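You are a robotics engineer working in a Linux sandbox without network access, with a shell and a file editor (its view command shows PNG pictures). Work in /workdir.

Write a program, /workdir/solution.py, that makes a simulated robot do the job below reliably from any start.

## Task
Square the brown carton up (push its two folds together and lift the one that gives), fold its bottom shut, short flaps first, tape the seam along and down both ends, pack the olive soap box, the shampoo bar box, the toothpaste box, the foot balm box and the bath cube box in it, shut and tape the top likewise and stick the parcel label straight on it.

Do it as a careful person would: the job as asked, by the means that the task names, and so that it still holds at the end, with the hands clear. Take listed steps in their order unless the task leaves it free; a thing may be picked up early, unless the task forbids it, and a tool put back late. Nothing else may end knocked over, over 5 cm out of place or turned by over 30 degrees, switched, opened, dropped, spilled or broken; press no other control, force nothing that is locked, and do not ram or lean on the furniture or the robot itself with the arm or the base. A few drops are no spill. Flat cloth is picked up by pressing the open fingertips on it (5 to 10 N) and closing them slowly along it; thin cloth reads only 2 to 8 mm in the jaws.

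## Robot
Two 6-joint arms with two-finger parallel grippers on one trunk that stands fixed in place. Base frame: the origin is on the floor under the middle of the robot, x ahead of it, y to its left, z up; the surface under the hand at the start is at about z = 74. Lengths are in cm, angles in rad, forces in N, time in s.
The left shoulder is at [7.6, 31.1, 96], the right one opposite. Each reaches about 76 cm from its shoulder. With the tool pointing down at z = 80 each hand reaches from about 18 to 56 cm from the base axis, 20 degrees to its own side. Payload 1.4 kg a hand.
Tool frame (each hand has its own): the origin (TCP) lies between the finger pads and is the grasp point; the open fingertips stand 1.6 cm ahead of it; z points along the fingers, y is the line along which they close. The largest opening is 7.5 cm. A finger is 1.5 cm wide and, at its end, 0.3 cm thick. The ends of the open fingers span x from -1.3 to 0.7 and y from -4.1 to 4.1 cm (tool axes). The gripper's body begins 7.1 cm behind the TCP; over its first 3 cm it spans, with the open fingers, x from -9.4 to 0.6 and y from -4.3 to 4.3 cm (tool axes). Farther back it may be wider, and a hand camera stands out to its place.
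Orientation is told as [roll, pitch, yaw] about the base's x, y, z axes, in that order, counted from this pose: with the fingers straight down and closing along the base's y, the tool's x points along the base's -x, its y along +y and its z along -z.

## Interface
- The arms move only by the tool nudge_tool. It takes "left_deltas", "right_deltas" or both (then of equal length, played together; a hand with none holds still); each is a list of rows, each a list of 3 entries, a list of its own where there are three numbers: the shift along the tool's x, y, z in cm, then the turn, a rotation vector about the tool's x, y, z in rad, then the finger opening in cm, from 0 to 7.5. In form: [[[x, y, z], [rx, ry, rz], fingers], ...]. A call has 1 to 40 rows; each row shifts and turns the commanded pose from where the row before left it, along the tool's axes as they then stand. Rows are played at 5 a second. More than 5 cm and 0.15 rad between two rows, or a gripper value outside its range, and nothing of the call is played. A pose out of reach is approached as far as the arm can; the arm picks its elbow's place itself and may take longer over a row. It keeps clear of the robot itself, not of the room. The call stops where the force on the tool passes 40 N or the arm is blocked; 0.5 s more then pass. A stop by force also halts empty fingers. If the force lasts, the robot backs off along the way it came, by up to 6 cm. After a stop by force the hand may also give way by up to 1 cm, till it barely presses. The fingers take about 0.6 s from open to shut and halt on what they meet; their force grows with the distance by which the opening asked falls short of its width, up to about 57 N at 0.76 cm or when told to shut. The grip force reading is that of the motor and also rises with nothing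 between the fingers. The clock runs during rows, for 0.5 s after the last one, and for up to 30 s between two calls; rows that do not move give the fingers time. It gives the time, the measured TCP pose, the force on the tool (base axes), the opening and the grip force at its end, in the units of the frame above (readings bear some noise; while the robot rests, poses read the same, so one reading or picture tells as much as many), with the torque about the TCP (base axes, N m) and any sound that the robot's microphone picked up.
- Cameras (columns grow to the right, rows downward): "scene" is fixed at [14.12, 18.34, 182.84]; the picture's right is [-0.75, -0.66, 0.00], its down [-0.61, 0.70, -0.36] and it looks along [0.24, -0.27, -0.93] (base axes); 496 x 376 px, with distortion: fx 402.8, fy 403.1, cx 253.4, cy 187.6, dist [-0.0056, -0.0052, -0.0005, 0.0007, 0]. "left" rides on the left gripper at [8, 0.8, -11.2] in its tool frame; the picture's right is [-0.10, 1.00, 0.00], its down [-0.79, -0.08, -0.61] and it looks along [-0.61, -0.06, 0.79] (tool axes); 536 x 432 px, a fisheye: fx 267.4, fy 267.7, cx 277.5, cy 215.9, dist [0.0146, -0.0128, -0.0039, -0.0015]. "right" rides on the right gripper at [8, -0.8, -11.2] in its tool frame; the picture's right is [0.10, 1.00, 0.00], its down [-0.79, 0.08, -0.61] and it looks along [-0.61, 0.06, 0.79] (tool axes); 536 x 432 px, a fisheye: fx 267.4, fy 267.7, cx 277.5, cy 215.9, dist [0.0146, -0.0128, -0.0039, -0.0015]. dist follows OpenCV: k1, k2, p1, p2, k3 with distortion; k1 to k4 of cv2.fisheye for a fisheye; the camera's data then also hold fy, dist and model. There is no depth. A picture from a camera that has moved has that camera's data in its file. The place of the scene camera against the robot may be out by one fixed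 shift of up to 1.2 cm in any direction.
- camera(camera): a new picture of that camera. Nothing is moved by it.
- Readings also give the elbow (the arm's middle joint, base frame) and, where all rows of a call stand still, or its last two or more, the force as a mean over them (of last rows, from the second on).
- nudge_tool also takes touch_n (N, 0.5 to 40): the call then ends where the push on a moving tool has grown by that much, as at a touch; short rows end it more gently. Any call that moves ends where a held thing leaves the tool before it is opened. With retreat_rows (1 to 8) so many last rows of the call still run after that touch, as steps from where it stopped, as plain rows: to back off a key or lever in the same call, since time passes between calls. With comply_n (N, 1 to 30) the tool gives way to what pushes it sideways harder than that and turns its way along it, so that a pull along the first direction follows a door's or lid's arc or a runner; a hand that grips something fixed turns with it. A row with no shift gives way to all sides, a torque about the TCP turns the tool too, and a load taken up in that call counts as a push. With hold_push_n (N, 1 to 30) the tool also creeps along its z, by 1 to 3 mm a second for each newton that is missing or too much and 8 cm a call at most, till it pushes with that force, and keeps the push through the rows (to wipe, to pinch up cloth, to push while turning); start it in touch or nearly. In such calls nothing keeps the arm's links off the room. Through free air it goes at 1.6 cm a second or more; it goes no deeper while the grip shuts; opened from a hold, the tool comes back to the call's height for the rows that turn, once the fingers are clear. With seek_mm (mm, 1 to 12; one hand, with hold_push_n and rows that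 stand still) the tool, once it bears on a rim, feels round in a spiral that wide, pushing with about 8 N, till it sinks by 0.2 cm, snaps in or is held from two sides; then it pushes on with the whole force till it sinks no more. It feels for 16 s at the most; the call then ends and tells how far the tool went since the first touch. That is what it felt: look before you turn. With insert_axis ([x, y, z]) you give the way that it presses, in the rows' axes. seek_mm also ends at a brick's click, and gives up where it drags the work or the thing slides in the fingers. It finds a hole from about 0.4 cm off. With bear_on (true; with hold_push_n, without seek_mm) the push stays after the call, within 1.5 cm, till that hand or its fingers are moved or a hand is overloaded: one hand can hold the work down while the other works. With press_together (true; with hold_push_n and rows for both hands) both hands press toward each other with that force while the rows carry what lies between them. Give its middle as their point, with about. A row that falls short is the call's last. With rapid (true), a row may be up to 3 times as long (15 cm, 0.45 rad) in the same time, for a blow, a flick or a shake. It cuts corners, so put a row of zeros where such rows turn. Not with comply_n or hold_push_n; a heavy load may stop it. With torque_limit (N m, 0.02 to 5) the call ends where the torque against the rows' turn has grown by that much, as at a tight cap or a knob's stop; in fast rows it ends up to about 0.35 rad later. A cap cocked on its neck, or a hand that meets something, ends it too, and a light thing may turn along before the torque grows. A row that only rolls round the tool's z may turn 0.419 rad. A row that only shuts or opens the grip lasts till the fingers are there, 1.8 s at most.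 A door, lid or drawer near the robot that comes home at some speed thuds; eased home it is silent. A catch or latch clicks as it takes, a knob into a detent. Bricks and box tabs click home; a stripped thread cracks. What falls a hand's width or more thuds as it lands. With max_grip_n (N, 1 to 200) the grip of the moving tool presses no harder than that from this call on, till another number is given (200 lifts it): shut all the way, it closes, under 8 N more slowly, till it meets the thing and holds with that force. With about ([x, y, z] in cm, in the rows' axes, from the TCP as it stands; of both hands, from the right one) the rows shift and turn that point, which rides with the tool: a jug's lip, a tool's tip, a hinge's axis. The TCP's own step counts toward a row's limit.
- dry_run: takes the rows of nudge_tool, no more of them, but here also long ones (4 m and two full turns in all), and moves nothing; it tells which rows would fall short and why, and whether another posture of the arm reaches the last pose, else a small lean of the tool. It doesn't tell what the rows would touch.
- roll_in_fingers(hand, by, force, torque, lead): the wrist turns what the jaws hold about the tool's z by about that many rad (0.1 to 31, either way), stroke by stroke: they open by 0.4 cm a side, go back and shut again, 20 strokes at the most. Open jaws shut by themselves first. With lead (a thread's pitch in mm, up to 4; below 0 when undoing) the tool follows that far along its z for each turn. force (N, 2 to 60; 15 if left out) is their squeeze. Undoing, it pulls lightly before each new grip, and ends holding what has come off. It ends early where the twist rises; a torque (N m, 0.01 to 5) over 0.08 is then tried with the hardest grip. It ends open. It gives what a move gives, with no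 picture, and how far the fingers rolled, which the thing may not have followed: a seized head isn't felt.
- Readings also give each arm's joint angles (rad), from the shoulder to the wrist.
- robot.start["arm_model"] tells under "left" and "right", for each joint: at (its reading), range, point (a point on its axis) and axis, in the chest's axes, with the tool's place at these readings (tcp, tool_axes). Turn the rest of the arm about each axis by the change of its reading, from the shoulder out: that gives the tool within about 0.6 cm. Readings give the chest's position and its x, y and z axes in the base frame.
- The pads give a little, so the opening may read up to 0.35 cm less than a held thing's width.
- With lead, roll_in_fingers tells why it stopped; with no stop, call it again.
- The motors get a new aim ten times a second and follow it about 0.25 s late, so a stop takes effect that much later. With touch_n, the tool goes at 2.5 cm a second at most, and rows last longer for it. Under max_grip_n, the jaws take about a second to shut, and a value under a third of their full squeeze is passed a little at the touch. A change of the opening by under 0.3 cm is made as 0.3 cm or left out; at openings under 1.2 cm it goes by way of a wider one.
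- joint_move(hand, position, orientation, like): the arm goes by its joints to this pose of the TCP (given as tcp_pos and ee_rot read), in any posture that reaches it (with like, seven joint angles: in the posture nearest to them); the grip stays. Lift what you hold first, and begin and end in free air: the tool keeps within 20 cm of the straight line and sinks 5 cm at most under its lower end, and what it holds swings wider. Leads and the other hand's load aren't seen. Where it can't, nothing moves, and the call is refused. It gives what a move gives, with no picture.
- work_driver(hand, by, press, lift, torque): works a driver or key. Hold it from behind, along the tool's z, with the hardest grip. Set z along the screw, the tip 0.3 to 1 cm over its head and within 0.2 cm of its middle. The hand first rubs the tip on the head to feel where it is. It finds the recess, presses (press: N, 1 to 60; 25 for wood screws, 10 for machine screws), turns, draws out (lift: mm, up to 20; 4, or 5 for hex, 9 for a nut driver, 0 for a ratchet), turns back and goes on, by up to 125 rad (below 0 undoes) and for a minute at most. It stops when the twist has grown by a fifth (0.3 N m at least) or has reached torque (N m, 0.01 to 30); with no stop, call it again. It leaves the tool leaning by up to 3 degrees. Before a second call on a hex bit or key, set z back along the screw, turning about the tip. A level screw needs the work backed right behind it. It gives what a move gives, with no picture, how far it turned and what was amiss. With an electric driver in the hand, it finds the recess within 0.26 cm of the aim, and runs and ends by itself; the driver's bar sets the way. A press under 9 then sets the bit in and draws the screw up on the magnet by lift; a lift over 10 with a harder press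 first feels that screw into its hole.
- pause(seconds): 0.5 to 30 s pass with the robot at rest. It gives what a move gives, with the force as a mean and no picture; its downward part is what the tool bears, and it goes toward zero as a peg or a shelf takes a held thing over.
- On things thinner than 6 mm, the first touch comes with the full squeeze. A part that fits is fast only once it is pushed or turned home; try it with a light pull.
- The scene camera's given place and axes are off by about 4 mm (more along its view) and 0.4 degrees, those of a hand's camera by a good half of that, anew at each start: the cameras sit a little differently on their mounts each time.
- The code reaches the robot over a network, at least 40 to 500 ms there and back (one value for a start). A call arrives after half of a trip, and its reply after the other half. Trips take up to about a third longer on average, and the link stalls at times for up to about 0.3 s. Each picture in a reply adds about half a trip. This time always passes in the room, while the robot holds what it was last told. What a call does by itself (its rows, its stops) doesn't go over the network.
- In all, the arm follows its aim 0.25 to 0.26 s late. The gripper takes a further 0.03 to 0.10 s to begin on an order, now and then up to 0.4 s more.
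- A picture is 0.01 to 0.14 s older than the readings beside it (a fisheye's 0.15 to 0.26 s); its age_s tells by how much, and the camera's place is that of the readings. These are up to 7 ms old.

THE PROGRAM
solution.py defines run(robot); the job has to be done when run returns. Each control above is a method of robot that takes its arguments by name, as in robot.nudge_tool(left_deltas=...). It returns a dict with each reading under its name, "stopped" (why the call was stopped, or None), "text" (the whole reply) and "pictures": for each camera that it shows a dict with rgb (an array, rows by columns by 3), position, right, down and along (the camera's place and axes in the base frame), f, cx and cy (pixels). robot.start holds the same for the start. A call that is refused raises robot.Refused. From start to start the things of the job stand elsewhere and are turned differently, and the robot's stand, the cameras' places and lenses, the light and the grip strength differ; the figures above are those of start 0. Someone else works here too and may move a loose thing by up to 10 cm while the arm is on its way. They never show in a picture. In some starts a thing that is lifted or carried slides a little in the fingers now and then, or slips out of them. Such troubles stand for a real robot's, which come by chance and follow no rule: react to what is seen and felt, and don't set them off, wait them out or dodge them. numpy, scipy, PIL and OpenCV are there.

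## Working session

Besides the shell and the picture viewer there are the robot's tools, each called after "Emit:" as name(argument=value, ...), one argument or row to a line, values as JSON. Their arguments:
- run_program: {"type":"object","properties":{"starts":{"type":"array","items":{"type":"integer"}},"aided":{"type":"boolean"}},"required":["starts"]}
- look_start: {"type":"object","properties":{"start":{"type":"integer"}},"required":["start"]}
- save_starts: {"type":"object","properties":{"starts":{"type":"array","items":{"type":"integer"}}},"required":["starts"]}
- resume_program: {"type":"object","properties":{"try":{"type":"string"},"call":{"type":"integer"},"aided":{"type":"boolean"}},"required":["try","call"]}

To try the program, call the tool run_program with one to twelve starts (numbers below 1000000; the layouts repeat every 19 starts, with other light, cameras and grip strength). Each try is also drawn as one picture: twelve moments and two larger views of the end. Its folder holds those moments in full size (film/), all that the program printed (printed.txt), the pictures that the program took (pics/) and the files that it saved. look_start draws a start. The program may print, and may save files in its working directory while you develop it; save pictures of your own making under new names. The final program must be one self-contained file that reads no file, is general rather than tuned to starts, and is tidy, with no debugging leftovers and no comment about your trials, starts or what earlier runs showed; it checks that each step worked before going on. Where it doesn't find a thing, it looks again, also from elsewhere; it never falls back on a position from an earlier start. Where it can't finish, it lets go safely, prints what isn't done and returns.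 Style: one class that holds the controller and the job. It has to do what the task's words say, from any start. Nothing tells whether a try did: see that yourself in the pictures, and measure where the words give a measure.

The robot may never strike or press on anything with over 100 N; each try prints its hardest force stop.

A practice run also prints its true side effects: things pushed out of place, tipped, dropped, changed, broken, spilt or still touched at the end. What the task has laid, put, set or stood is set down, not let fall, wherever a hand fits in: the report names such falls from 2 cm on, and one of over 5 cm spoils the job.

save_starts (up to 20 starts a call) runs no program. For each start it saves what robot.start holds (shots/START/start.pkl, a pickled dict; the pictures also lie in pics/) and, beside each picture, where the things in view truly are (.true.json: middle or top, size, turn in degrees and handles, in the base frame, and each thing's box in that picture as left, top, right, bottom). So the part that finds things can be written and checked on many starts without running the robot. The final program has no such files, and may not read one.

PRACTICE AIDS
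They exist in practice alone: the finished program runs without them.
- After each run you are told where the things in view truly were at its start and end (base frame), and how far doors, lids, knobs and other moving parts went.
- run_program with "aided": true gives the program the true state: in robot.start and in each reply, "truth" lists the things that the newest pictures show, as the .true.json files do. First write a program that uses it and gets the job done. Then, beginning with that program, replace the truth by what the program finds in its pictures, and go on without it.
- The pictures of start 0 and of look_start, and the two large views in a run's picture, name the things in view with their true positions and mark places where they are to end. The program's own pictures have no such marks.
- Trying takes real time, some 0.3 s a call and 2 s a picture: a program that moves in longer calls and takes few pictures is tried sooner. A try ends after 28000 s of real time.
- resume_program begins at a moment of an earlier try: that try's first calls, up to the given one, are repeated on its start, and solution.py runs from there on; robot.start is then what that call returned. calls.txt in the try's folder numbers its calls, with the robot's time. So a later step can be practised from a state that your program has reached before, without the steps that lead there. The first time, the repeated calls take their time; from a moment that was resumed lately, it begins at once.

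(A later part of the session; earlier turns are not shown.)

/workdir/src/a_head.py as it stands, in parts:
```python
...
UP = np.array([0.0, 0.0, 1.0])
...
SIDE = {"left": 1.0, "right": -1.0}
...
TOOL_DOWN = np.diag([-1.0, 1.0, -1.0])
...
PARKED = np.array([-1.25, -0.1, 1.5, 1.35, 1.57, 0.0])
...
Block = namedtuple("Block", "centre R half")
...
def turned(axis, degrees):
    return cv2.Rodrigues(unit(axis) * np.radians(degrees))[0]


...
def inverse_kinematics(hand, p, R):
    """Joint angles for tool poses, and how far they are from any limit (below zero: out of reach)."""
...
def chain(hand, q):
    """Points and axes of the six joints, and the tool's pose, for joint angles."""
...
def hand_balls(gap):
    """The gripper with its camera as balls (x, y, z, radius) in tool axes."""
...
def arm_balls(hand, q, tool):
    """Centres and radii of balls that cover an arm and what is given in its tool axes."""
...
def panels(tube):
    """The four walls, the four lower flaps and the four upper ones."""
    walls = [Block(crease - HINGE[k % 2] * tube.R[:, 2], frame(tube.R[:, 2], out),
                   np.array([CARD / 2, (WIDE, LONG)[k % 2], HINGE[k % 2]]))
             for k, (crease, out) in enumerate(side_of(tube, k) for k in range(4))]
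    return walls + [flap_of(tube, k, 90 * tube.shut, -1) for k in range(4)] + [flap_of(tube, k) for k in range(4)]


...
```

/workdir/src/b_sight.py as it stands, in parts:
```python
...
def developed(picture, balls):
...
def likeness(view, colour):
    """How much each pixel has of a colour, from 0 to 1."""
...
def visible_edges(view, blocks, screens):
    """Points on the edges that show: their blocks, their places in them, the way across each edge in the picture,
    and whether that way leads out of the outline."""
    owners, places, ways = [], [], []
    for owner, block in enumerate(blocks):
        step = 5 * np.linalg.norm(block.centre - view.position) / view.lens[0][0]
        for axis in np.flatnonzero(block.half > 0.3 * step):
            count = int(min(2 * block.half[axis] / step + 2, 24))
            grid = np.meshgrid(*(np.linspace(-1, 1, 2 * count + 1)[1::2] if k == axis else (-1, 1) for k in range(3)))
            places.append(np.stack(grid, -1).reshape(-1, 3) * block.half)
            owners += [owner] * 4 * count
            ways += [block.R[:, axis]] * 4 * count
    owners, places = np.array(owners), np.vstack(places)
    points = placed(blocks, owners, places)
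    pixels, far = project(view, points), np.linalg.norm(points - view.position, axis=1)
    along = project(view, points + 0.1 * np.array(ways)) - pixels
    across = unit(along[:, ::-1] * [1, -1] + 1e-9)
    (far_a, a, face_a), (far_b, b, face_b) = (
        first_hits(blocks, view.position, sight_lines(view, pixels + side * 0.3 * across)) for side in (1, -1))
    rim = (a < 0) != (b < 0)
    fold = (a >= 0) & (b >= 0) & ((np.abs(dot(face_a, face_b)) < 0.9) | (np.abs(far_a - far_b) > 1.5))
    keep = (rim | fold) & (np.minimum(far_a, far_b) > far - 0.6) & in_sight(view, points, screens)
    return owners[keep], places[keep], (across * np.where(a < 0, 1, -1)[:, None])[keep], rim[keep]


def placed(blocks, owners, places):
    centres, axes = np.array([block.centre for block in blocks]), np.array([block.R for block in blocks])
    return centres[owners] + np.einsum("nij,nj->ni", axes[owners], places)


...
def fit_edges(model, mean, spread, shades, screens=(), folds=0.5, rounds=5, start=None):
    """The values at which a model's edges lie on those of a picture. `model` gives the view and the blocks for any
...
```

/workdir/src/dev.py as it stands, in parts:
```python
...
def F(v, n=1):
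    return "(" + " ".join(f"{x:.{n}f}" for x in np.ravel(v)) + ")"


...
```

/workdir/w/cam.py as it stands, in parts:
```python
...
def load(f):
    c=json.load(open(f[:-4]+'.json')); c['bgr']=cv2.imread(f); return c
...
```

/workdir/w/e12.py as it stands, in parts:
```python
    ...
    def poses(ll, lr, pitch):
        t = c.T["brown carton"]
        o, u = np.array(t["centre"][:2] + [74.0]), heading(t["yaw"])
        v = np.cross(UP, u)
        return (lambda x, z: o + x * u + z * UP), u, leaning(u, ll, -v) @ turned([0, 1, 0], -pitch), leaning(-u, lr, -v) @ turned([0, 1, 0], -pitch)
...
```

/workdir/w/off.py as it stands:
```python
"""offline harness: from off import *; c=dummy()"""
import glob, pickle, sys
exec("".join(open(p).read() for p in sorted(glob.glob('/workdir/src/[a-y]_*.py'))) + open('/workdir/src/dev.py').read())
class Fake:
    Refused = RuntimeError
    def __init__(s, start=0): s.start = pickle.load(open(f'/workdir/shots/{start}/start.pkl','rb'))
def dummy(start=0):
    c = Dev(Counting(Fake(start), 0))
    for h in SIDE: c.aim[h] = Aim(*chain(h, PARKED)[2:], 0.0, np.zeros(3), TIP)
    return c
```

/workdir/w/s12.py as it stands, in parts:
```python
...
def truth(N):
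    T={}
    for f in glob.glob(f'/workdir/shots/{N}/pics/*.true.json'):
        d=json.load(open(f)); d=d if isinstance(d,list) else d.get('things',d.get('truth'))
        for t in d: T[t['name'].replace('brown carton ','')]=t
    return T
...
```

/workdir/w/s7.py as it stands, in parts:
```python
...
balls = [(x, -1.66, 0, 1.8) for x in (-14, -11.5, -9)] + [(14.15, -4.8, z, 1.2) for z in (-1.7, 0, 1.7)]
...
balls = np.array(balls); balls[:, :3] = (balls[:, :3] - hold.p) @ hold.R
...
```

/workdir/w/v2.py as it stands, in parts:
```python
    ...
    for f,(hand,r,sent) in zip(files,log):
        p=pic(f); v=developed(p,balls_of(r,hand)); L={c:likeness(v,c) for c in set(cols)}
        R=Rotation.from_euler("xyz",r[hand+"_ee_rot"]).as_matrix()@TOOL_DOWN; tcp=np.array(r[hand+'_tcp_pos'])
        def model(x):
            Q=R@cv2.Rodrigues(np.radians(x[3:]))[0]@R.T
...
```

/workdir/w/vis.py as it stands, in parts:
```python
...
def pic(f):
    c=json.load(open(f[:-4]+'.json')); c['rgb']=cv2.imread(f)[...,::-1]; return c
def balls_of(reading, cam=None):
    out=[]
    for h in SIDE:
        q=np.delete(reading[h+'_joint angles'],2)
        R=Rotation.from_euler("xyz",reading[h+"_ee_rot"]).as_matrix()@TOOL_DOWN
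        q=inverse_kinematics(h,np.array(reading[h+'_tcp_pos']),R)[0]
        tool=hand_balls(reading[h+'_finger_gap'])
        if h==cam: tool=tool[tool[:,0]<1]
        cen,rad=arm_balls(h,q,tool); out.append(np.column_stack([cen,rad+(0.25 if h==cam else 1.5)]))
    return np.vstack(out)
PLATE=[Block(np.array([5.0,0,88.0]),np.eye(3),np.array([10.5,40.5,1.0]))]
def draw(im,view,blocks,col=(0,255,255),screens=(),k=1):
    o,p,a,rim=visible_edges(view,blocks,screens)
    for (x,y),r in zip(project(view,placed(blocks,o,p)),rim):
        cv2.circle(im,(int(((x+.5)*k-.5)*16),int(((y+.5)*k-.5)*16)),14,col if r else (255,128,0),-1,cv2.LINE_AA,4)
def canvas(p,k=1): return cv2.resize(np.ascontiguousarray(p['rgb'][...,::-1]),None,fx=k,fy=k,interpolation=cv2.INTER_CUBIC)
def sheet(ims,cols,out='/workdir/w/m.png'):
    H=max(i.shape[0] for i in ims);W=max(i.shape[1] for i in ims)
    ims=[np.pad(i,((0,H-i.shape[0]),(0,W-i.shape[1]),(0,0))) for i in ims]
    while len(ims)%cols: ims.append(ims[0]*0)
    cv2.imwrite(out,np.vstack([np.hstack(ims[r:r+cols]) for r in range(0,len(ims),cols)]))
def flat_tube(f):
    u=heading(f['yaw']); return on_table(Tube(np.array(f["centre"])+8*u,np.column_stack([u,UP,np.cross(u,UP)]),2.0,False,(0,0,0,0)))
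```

```bash
cd /workdir/w && python3 - <<'EOF'
s=open('vis.py').read()
a=s.index('def balls_of'); b=s.index('PLATE=')
s=s[:a]+'''def mount(hand,N):
    st=pickle.load(open(f'/workdir/shots/{N}/start.pkl','rb')); p=st['pictures'][hand]
    R=Rotation.from_euler("xyz",st[hand+"_ee_rot"]).as_matrix()@TOOL_DOWN
    return R.T@(np.array(p['position'])-st[hand+'_tcp_pos']), R.T@np.column_stack([p[k] for k in ('right','down','along')])
def tool_of(p,hand,N=0):
    t,M=mount(hand,N); u,_,v=np.linalg.svd(np.column_stack([p[k] for k in ('right','down','along')])@M.T); R=u@v
    return np.array(p['position'])-R@t,R
def balls_at(poses, cam=None, gap=7.5):
    out=[]
    for h in SIDE:
        q=inverse_kinematics(h,*poses[h])[0] if h in poses else PARKED
        tool=hand_balls(gap)
        if h==cam: tool=tool[tool[:,0]<1]
        cen,rad=arm_balls(h,q,tool); out.append(np.column_stack([cen,rad+(0.25 if h==cam else 1.5)]))
    return np.vstack(out)
'''+s[b:]
open('vis.py','w').write(s)
s=open('v2.py').read()
s=s.replace("v=developed(p,balls_of(r,hand))","tcp,R=tool_of(p,hand,N); v=developed(p,balls_at({hand:(tcp,R)},hand))")
s=s.replace("""        R=Rotation.from_euler("xyz",r[hand+"_ee_rot"]).as_matrix()@TOOL_DOWN; tcp=np.array(r[hand+'_tcp_pos'])\n""","")
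open('v2.py','w').write(s)
EOF
python3 v2.py > v2.out; head -50 v2.out
```

```text
0 l q (1.1 0.4 2.1 0.2 2.1 -1.0) base (0.6 0.7 -0.7) rot(tool) (1.4 0.2 -0.4) dq (-1.6 0.8 0.1 -0.2 -1.3 -0.5) sd (0.43) 0.98 181 0.2s
0 l q (0.8 0.8 1.4 0.3 1.5 -1.9) base (-0.3 0.3 -0.3) rot(tool) (2.8 -1.2 -1.7) dq (-0.0 1.1 -3.2 5.2 -0.2 1.4) sd (0.37) 0.88 241 0.2s
0 l q (1.0 0.6 1.8 0.2 2.0 -1.8) base (0.2 0.4 -1.2) rot(tool) (1.5 -0.9 -0.8) dq (-0.6 1.6 -0.6 0.6 -0.8 1.0) sd (0.15) 0.89 311 0.2s
0 l q (1.0 1.2 0.6 1.2 2.1 -1.0) base (0.1 0.1 -1.1) rot(tool) (1.3 1.0 -1.0) dq (-0.3 4.8 -7.2 4.1 0.0 1.6) sd (0.47) 0.77 284 0.2s
0 l q (0.8 1.0 0.9 1.1 1.3 0.1) base (0.7 0.6 -0.8) rot(tool) (0.3 1.7 -0.7) dq (-1.2 3.4 -4.4 3.1 -0.8 -1.0) sd (0.36) 0.88 218 0.2s
0 l q (0.9 1.1 0.8 0.9 1.5 -1.8) base (-0.1 0.8 -1.1) rot(tool) (1.4 -0.8 -1.6) dq (-0.6 0.5 0.8 0.3 -0.7 0.9) sd (0.26) 0.78 274 0.2s
0 l q (1.1 0.7 1.3 1.2 1.9 -0.2) base (0.5 0.2 -0.9) rot(tool) (0.6 1.6 -1.8) dq (-0.9 2.4 -1.9 1.0 -0.1 1.3) sd (0.44) 0.80 212 0.2s
0 l q (0.8 0.4 2.2 -0.3 1.7 -1.7) base (0.0 0.1 -1.0) rot(tool) (1.4 -0.9 -1.5) dq (-0.5 1.5 -0.9 0.8 -1.1 1.3) sd (0.38) 0.96 193 0.2s
0 l q (1.1 0.8 1.2 0.8 2.0 -1.3) base (0.4 0.5 -1.1) rot(tool) (1.9 -0.1 -0.7) dq (-0.9 1.6 -1.1 1.1 -1.0 0.5) sd (0.42) 0.98 301 0.2s
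0 l q (1.1 1.0 1.0 1.0 2.2 -1.5) base (0.0 0.6 -1.2) rot(tool) (1.3 -0.4 -0.8) dq (-0.4 1.0 0.6 -0.3 -0.5 1.1) sd (0.17) 0.90 273 0.2s
0 l q (0.9 0.6 2.0 -0.2 1.7 -1.7) base (0.2 0.5 -1.1) rot(tool) (1.6 -1.2 -1.0) dq (-1.1 1.0 -0.4 1.0 -1.9 0.4) sd (0.25) 0.88 245 0.2s
0 l q (0.8 0.6 1.9 0.1 1.2 1.7) base (0.3 0.7 -0.9) rot(tool) (-1.9 -0.3 -2.1) dq (-1.0 1.2 -0.6 1.8 -0.6 0.4) sd (0.26) 0.97 226 0.2s
0 r q (-0.6 0.3 2.4 0.6 0.7 0.4) base (-0.3 -0.3 0.5) rot(tool) (0.3 -0.3 1.8) dq (-0.9 -1.1 -0.2 2.1 0.5 0.5) sd (0.23) 0.93 227 0.2s
0 r q (-0.2 0.2 2.3 0.5 1.5 -0.1) base (-0.3 -0.0 0.3) rot(tool) (0.3 -0.2 2.3) dq (-0.3 -1.1 0.6 0.3 0.2 1.9) sd (0.29) 0.86 186 0.2s
0 r q (0.2 0.4 1.9 1.0 2.0 0.8) base (-0.0 0.2 0.3) rot(tool) (-0.2 -0.6 2.7) dq (0.2 -1.1 0.6 0.1 0.2 2.7) sd (0.33) 0.97 140 0.2s
0 r q (-0.2 0.7 1.4 1.3 1.1 1.9) base (0.3 0.1 0.2) rot(tool) (-0.9 -0.3 2.0) dq (0.4 -0.8 0.3 -0.6 0.5 2.8) sd (0.29) 0.97 237 0.2s
0 r q (-0.4 -0.1 2.8 -0.0 1.3 1.0) base (-0.2 0.2 0.5) rot(tool) (-0.2 -0.5 2.0) dq (0.2 -2.7 0.7 1.5 0.4 2.3) sd (0.28) 0.97 225 0.2s
0 r q (0.2 0.3 2.0 0.9 1.6 -0.2) base (-0.1 -0.2 0.3) rot(tool) (0.6 -0.4 2.2) dq (-0.5 -1.0 0.3 0.1 0.5 1.7) sd (0.24) 0.93 303 0.2s
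0 r q (0.0 0.6 1.4 1.4 1.4 0.7) base (0.2 0.1 0.3) rot(tool) (0.3 -0.5 1.8) dq (0.2 -0.0 -0.7 0.5 0.5 2.0) sd (0.42) 0.96 175 0.2s
0 r q (0.0 0.2 2.4 0.4 1.9 -0.2) base (-0.4 -0.3 0.5) rot(tool) (0.1 0.1 2.3) dq (-0.8 -1.6 0.3 1.1 0.0 1.5) sd (0.26) 0.83 183 0.2s
0 r q (-0.0 0.1 2.4 0.4 1.4 0.9) base (-0.2 -0.1 0.5) rot(tool) (-0.1 -0.7 2.1) dq (-0.1 -1.9 0.8 0.7 0.5 2.0) sd (0.24) 0.92 173 0.2s
0 r q (0.4 0.5 1.9 1.0 2.1 -0.1) base (-0.1 -0.0 0.3) rot(tool) (0.4 -0.2 2.6) dq (-0.1 -0.7 0.2 0.2 0.4 2.4) sd (0.28) 0.98 202 0.2s
0 r q (-0.1 -0.3 2.8 0.1 1.5 -1.7) base (-0.3 -0.6 0.3) rot(tool) (0.7 0.2 2.0) dq (-1.8 -1.6 0.3 0.7 -0.8 0.6) sd (0.23) 0.96 250 0.2s
0 r q (0.1 0.3 2.0 0.8 1.9 -1.9) base (-0.3 -0.4 0.7) rot(tool) (0.6 1.0 2.7) dq (-0.3 -1.6 0.8 -0.2 0.8 2.1) sd (0.32) 0.87 292 0.2s
4 l q (1.0 0.4 2.3 -0.0 2.0 -1.8) base (0.3 0.6 -0.1) rot(tool) (0.8 0.2 -3.3) dq (-0.9 0.1 -0.4 0.7 -0.0 2.9) sd (0.19) 0.82 378 0.2s
4 l q (1.0 0.7 1.5 0.8 2.1 -1.0) base (0.3 0.4 0.1) rot(tool) (-0.2 1.1 -3.0) dq (-0.4 0.4 -0.7 0.7 0.9 2.7) sd (0.19) 0.80 384 0.2s
4 l q (1.0 0.8 1.3 1.0 1.7 1.5) base (0.5 0.6 -0.0) rot(tool) (-1.3 -1.6 -3.6) dq (-0.3 0.1 -0.2 1.5 1.6 3.5) sd (0.16) 0.82 392 0.2s
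4 l q (1.0 0.8 1.1 1.3 1.5 0.8) base (0.5 0.5 -0.1) rot(tool) (-1.5 -0.9 -3.3) dq (-0.4 -0.5 0.8 0.1 1.7 2.8) sd (0.26) 0.88 293 0.2s
4 l q (1.2 1.1 0.9 1.4 2.1 -0.1) base (0.6 0.2 0.1) rot(tool) (-1.4 0.5 -3.3) dq (-0.6 0.5 -1.0 0.6 1.5 2.8) sd (0.46) 0.76 239 0.2s
4 l q (0.8 0.6 1.6 0.8 1.3 0.1) base (0.2 0.5 -0.1) rot(tool) (-1.7 0.4 -3.4) dq (-0.4 0.1 -0.1 0.8 1.6 2.9) sd (0.20) 0.67 298 0.2s
4 l q (0.8 0.7 1.5 0.6 1.5 -1.8) base (0.2 0.7 -0.2) rot(tool) (1.1 0.1 -3.6) dq (-0.6 0.7 -1.3 1.7 0.1 3.1) sd (0.31) 0.85 292 0.2s
4 l q (0.9 0.7 1.4 0.7 1.4 1.4) base (0.5 0.6 -0.3) rot(tool) (-1.6 -1.2 -3.9) dq (-0.6 0.3 -0.4 1.6 1.3 3.0) sd (0.15) 0.94 403 0.2s
4 l q (1.1 0.4 1.8 1.0 1.9 -0.2) base (0.6 0.4 0.1) rot(tool) (-1.3 0.7 -3.4) dq (-0.9 0.2 -0.2 0.2 1.4 2.6) sd (0.36) 0.76 287 0.2s
4 l q (0.9 1.0 1.0 1.1 1.5 0.4) base (0.3 0.6 -0.1) rot(tool) (-1.7 -0.0 -3.2) dq (-0.4 -0.3 0.6 0.3 1.6 2.8) sd (0.24) 0.80 248 0.2s
4 l q (0.7 0.2 2.6 -0.4 1.6 -1.7) base (0.1 0.4 -0.5) rot(tool) (0.9 0.6 -3.4) dq (-0.3 0.8 -0.6 0.6 0.5 3.2) sd (0.22) 0.84 339 0.2s
4 l q (0.8 1.1 0.9 1.2 1.2 -0.3) base (-0.1 0.8 -0.1) rot(tool) (-2.4 0.5 -3.2) dq (-0.1 -2.5 4.8 -2.6 2.4 3.2) sd (0.63) 0.77 132 0.2s
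4 r q (-0.1 0.3 1.9 1.1 1.4 0.5) base (0.3 -0.2 0.2) rot(tool) (0.9 1.8 -1.4) dq (-0.1 2.4 -3.1 2.8 -0.0 -2.0) sd (0.27) 0.89 268 0.2s
4 r q (0.0 -0.3 2.6 0.6 1.1 1.1) base (0.0 -0.1 -0.5) rot(tool) (2.0 0.4 -0.7) dq (0.3 2.8 -1.3 0.6 0.5 -1.4) sd (0.40) 0.76 208 0.2s
4 r q (-0.4 0.4 2.1 0.9 1.0 0.9) base (0.2 0.3 0.1) rot(tool) (1.4 1.2 -0.7) dq (0.8 1.7 -2.2 2.2 -0.2 -0.9) sd (0.17) 0.88 313 0.2s
4 r q (-0.1 0.6 1.6 1.3 1.3 0.0) base (0.5 -0.3 0.3) rot(tool) (-0.5 1.9 -1.2) dq (-0.4 2.8 -4.3 3.6 -0.4 -2.1) sd (0.24) 0.86 290 0.2s
4 r q (0.1 0.2 2.1 1.0 1.2 0.2) base (0.6 -0.4 0.3) rot(tool) (0.4 2.0 -1.1) dq (-0.5 3.0 -3.6 3.0 0.1 -2.4) sd (0.28) 0.91 277 0.2s
4 r q (-0.1 0.6 1.8 1.0 1.1 -0.1) base (0.7 -0.0 0.2) rot(tool) (-0.3 1.9 -0.8) dq (0.2 2.7 -4.5 3.8 -0.1 -1.6) sd (0.23) 0.85 259 0.2s
4 r q (-0.0 0.7 1.4 1.4 1.4 -1.1) base (0.4 0.2 0.2) rot(tool) (-1.6 -0.6 -1.2) dq (-0.2 1.8 -3.1 2.5 -1.2 -1.6) sd (0.29) 0.87 248 0.2s
4 r q (-0.4 -0.0 2.7 0.2 0.7 0.8) base (0.3 0.4 -0.4) rot(tool) (0.7 0.9 -0.1) dq (1.6 2.3 -0.7 -1.7 0.1 1.0) sd (0.28) 0.80 189 0.2s
4 r q (0.5 0.4 1.9 1.1 1.9 1.1) base (0.3 -0.2 0.5) rot(tool) (2.8 1.1 -1.9) dq (-0.4 2.8 -4.1 4.2 0.5 -1.2) sd (0.39) 0.86 169 0.2s
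4 r q (0.5 0.7 1.4 1.3 2.1 -1.8) base (0.5 0.3 -0.3) rot(tool) (-2.6 -1.3 -3.5) dq (-0.2 3.7 -5.7 5.2 -0.6 -1.9) sd (0.38) 0.85 231 0.2s
4 r q (0.5 0.2 2.1 1.0 1.6 0.1) base (0.7 -0.6 0.2) rot(tool) (0.1 2.5 -2.0) dq (-1.5 2.7 -3.3 3.0 0.1 -3.4) sd (0.20) 0.93 343 0.2s
4 r q (0.2 0.5 1.6 1.3 1.4 0.9) base (0.2 -0.3 0.2) rot(tool) (2.0 1.1 -1.4) dq (-0.3 2.4 -3.6 3.5 0.5 -2.2) sd (0.34) 0.82 274 0.2s
5 l q (1.0 0.4 2.2 0.1 2.0 -1.1) base (-0.2 -0.0 -0.3) rot(tool) (0.0 -0.4 0.3) dq (0.2 0.1 0.8 -1.0 -0.3 -0.2) sd (0.30) 0.89 273 0.2s
5 l q (0.9 0.6 1.9 0.1 2.0 -1.9) base (-0.1 0.1 -0.3) rot(tool) (-0.3 -0.5 0.4) dq (-0.2 -0.1 0.8 -0.8 -0.6 -0.6) sd (0.19) 0.77 384 0.2s
```

View /workdir/w/m.png

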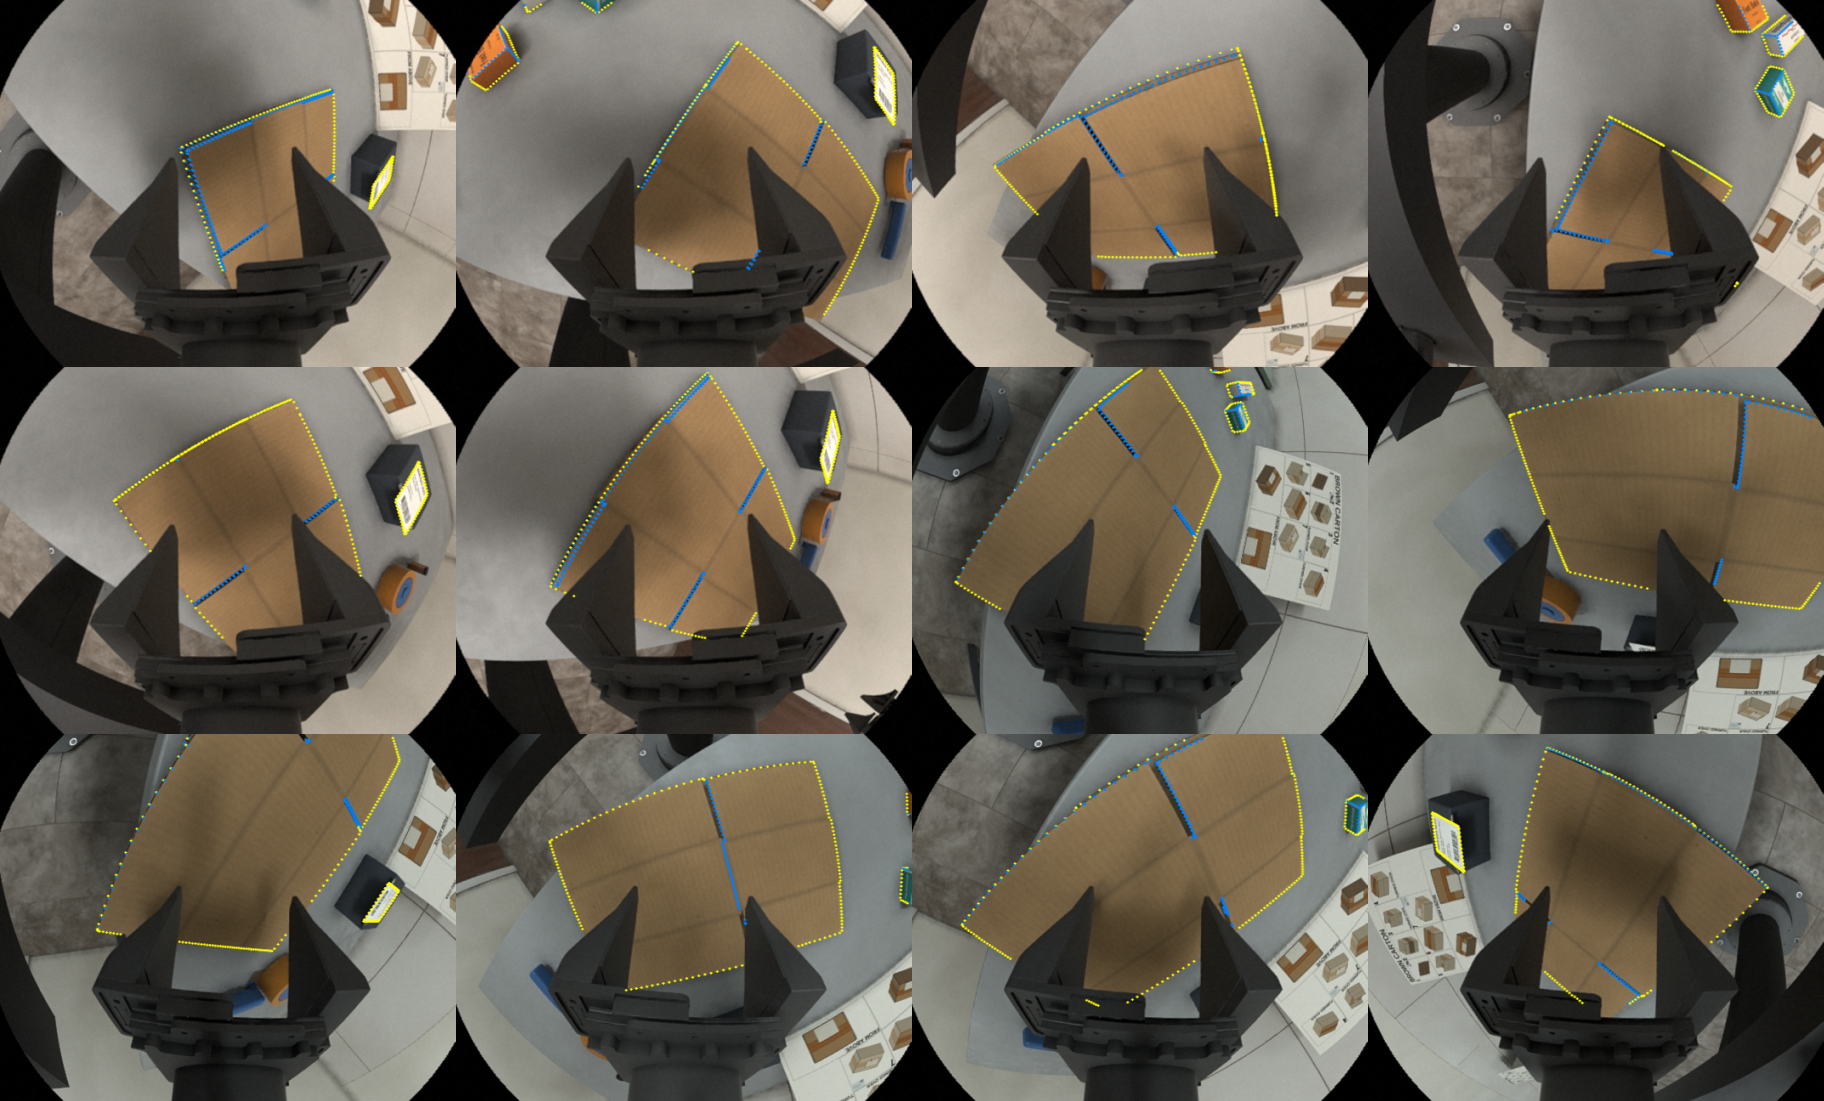

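```bash
cd /workdir/w && cat > v3.py <<'EOF'
from vis import *
res=pickle.load(open('err.pkl','rb'))
def lev(hand,q):
    pts,ax,p,R=chain(hand,q)
    return np.vstack([R.T@np.cross(ax,p-pts).T*np.pi/180, R.T@ax.T])
for (N,hand),rows in res.items():
    rows=[r for r in rows if r[3][2]>0.72 and r[3][3]>150]
    for mode in ("none","joints+mount"):
        A=[np.hstack([lev(hand,r[0]),np.eye(6)]) for r in rows]; W=[np.linalg.inv(r[3][1]+np.diag([.08]*3+[.25]*3)**2) for r in rows]; y=[r[2] for r in rows]
        P=np.diag(1/np.array([.8,1,1,1.5,1.5,2.5,.25,.25,.25,.3,.3,.3])**2)
        def solve(idx): return np.linalg.solve(sum(A[i].T@W[i]@A[i] for i in idx)+P,sum(A[i].T@W[i]@y[i] for i in idx))
        n=len(rows)
        if mode=="none": e=np.array([np.r_[r[5]@r[2][:3],r[2][3:]] for r in rows]); print(N,hand,'raw rms',F(np.sqrt((e**2).mean(0)),2)); continue
        th=solve(range(n)); e=np.array([y[i]-A[i]@solve([j for j in range(n) if j!=i]) for i in range(n)])
        e=np.array([np.r_[r[5]@x[:3],x[3:]] for r,x in zip(rows,e)])
        e1=np.array([np.r_[rows[i][5]@(y[i]-A[i]@solve([j,(j+1)%n]))[:3],(y[i]-A[i]@solve([j,(j+1)%n]))[3:]] for i in range(n) for j in range(n) if i not in(j,(j+1)%n)])
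        print('      loo',F(np.sqrt((e**2).mean(0)),2),'two-shot',F(np.sqrt((e1**2).mean(0)),2),'dq',F(th[:6]),'mount',F(th[6:],2))
EOF
python3 v3.py
```

```text
0 left raw rms (0.35 0.51 0.99 1.58 1.00 1.28)
      loo (0.21 0.25 0.26 0.56 0.42 0.50) two-shot (0.32 0.30 0.32 0.61 0.51 0.57) dq (-0.9 0.6 0.2 0.8 -0.7 0.7) mount (-0.39 0.22 0.23 -0.22 -0.20 -0.03)
0 right raw rms (0.26 0.26 0.41 0.48 0.47 2.17)
      loo (0.18 0.19 0.15 0.26 0.32 0.19) two-shot (0.21 0.23 0.20 0.31 0.36 0.21) dq (-0.2 -0.4 0.5 -0.7 0.4 1.9) mount (0.28 -0.06 -0.38 -0.03 0.11 0.03)
4 left raw rms (0.42 0.52 0.21 1.26 0.85 3.40)
      loo (0.12 0.11 0.09 0.20 0.27 0.26) two-shot (0.22 0.18 0.15 0.47 0.51 0.28) dq (-0.4 0.1 -0.3 1.2 1.1 3.1) mount (-0.16 0.22 0.16 -0.30 -0.49 -0.07)
4 right raw rms (0.45 0.31 0.31 1.55 1.51 1.57)
      loo (0.28 0.33 0.27 0.56 0.47 0.30) two-shot (0.47 0.53 0.29 0.77 0.67 0.46) dq (-0.0 1.7 -3.4 3.8 -0.3 -1.8) mount (-0.27 -0.29 0.40 0.28 -0.28 0.01)
5 left raw rms (0.24 0.17 0.48 0.43 0.47 0.38)
      loo (0.16 0.13 0.16 0.26 0.29 0.24) two-shot (0.30 0.20 0.21 0.35 0.31 0.30) dq (-0.3 -0.1 0.9 -1.1 -0.7 -0.5) mount (-0.14 -0.18 0.11 0.21 0.09 0.03)
5 right raw rms (0.26 0.25 0.33 0.32 0.51 0.39)
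      loo (0.09 0.16 0.13 0.22 0.45 0.33) two-shot (0.18 0.20 0.19 0.34 0.47 0.37) dq (-0.3 -0.2 0.1 -0.4 -0.1 -0.4) mount (-0.20 0.17 -0.28 0.06 -0.19 -0.02)
18 left raw rms (0.32 0.57 0.85 2.96 2.21 1.14)
      loo (0.19 0.09 0.11 0.49 0.44 0.31) two-shot (0.23 0.19 0.13 0.73 0.58 0.39) dq (1.2 1.0 -0.4 -0.5 3.9 -0.0) mount (-0.52 -0.13 0.33 -0.10 -0.39 0.01)
18 right raw rms (0.49 0.37 0.49 1.94 2.45 0.90)
      loo (0.18 0.17 0.19 0.52 0.46 0.32) two-shot (0.36 0.31 0.26 0.49 0.48 0.41) dq (-1.2 -0.6 1.5 -2.6 -2.1 -1.6) mount (-0.34 -0.02 -0.26 0.02 -0.23 -0.02)
```

```bash
cd /workdir/w && cat > v4.py <<'EOF'
from vis import *
from s12 import truth
T=truth(5); f=T['brown carton']; t=flat_tube(f); P=panels(t)
for k,x in truth(17).items():
    if 'wall' in k or 'flap' in k or k=='brown carton': print(k,{a:b for a,b in x.items() if a in('centre','size','pivot','foot_top_z')})
t=flat_tube(truth(17)['brown carton'])
for b in panels(t): print(F(b.centre,2),F(2*b.half,2))
res=pickle.load(open('err.pkl','rb'))
ims=[]
for N,hand,idx,crop in ((0,'left',0,(190,90,410,250)),(0,'left',1,(130,30,350,190)),(18,'left',6,(60,110,280,270)),(0,'right',6,(90,60,310,220))):
    files=[f for f in sorted(glob.glob(f'/workdir/runs/072_start{N}/pics/*_{hand}.png')) if '000_' not in f]
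    p=pic(files[idx]); q,q2,x,fit,tcp,R=res[N,hand][idx]; v=developed(p,balls_at({hand:(tcp,R)},hand))
    Q=R@cv2.Rodrigues(np.radians(x[3:]))[0]@R.T; mv=lambda a:tcp+R@x[:3]+(a-tcp)@Q.T
    v=v._replace(position=mv(v.position),R=Q@v.R)
    im=canvas(p,4); draw(im,v,panels(flat_tube(truth(N)['brown carton'])),k=4); ims.append(im[4*crop[1]:4*crop[3],4*crop[0]:4*crop[2]])
sheet(ims,2)
EOF
python3 v4.py
```

```text
brown carton {'centre': [44.0, -7.0, 74.2], 'size': [23.0, 10.1, 0.4], 'foot_top_z': [74.0, 74.3]}
front bottom flap {'centre': [34.9, -7.0, 74.2], 'pivot': [38.9, -7.0, 74.2]}
left bottom flap {'centre': [35.3, -3.5, 74.8], 'pivot': [39.3, -3.5, 74.8]}
back bottom flap {'centre': [34.9, -23.0, 75.1], 'pivot': [38.9, -23.0, 75.1]}
left wall {'centre': [44.0, -3.5, 74.8], 'pivot': [44.0, -11.5, 74.9]}
back wall {'centre': [44.0, -23.0, 75.1], 'pivot': [44.0, -34.5, 74.9]}
front top flap {'centre': [53.1, -7.0, 74.2], 'pivot': [49.1, -7.0, 74.2]}
left top flap {'centre': [52.7, -3.5, 74.8], 'pivot': [48.7, -3.5, 74.8]}
back top flap {'centre': [53.1, -23.0, 75.1], 'pivot': [49.1, -23.0, 75.1]}
(44.00 -26.51 74.45) (0.35 16.00 9.40)
(44.00 -23.00 75.08) (0.35 23.00 10.20)
(44.00 -3.49 74.80) (0.35 16.00 9.40)
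(44.00 -7.00 74.17) (0.35 23.00 10.20)
(52.70 -26.51 74.45) (0.35 15.30 8.00)
(53.10 -23.00 75.08) (0.35 23.00 8.00)
(52.70 -3.49 74.80) (0.35 15.30 8.00)
(53.10 -7.00 74.17) (0.35 23.00 8.00)
(35.30 -26.51 74.45) (0.35 15.30 8.00)
(34.90 -23.00 75.08) (0.35 23.00 8.00)
(35.30 -3.49 74.80) (0.35 15.30 8.00)
(34.90 -7.00 74.17) (0.35 23.00 8.00)
```

View /workdir/w/m.png

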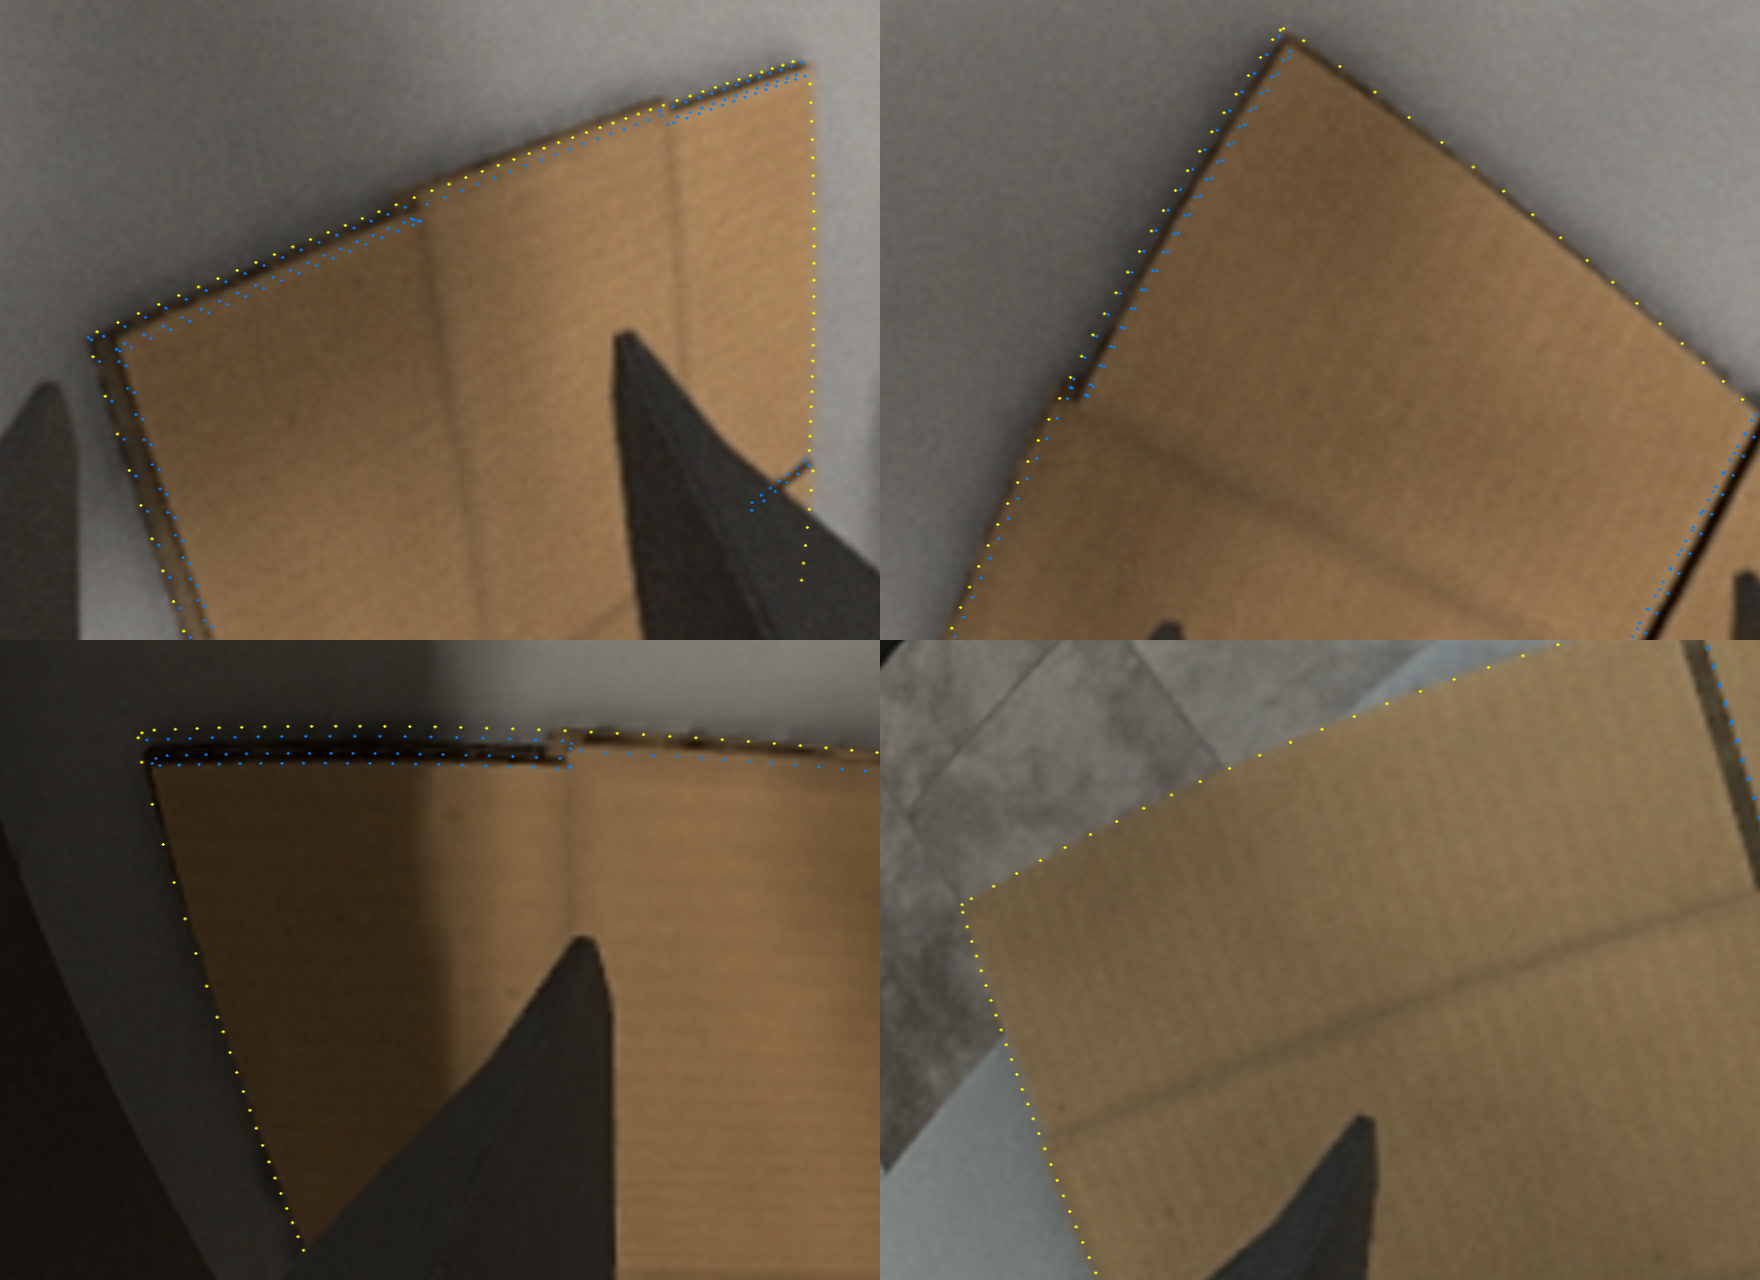

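```bash
cd /workdir/w && cat > v5.py <<'EOF'
from vis import *
import off
from s12 import truth
res=pickle.load(open('err.pkl','rb')); G=[]; C=[]
for (N,hand),rows in res.items():
    T=truth(N); files=[f for f in sorted(glob.glob(f'/workdir/runs/072_start{N}/pics/*_{hand}.png')) if '000_' not in f]
    P=panels(flat_tube(T['brown carton'])); rest=[]; cols=['card']*12
    for k,t in T.items():
        if 'box' in k or 'parcel' in k:
            rest.append(Block(np.array(t['centre']),turned(UP,t['yaw']),np.array(t['size'])/2+0.01)); cols.append(k if k in TINTS else 'white')
    for f,(q,q2,x0,fit,tcp,R) in list(zip(files,rows))[::2]:
        p=pic(f); v=developed(p,balls_at({hand:(tcp,R)},hand)); L={c:likeness(v,c) for c in set(cols)}
        def model(x):
            Q=R@cv2.Rodrigues(np.radians(x[3:6]))[0]@R.T
            mv=lambda a:tcp+R@x[:3]+(a-tcp)@Q.T
            B=[b._replace(half=b.half+[0,x[10],0]) if i<4 else b._replace(half=b.half+[0,x[6+i%2],x[8+i%2]/2],centre=b.centre+b.R[:,2]*x[8+i%2]/2) for i,b in enumerate(P)]
            return v._replace(position=mv(v.position),R=Q@v.R,balls=np.column_stack([mv(v.balls[:,:3]),v.balls[:,3]])),B+rest
        fit=fit_edges(model,np.r_[x0,0,-.25,0,0,0],[.4,.4,.4,1,1,1,.2,.2,.2,.2,.2],[L[c] for c in cols],PLATE,folds=0.5,rounds=4)
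        G.append(fit.values[6:]); C.append(np.diag(fit.covariance)[6:])
G,C=np.array(G),np.array(C); W=1/C-1/.04
print('short hw, long hw, short len, long len, wall hw',F((G*W).sum(0)/W.sum(0),2),F(np.median(G,0),2),F(G.std(0),2))
EOF
python3 v5.py
```

```text
short hw, long hw, short len, long len, wall hw (-0.00 -0.25 0.02 0.03 -0.00) (0.00 -0.25 0.01 0.02 0.00) (0.00 0.00 0.03 0.05 0.00)
```

```bash
cd /workdir && python3 - <<'EOF'
s=open('src/b_sight.py').read()
s=s.replace("places.append(np.stack(grid, -1).reshape(-1, 3) * block.half)","places.append(np.stack(grid, -1).reshape(-1, 3))")
s=s.replace('''    centres, axes = np.array([block.centre for block in blocks]), np.array([block.R for block in blocks])
    return centres[owners] + np.einsum("nij,nj->ni", axes[owners], places)''','''    centres, axes, halves = (np.array(part)[owners] for part in zip(*blocks))
    return centres + np.einsum("nij,nj->ni", axes, places * halves)''')
open('src/b_sight.py','w').write(s)
EOF
cd w; python3 v5.py
```

```text
short hw, long hw, short len, long len, wall hw (0.04 -0.30 0.04 0.04 0.05) (0.02 -0.29 0.02 0.04 0.03) (0.04 0.05 0.04 0.06 0.05)
```

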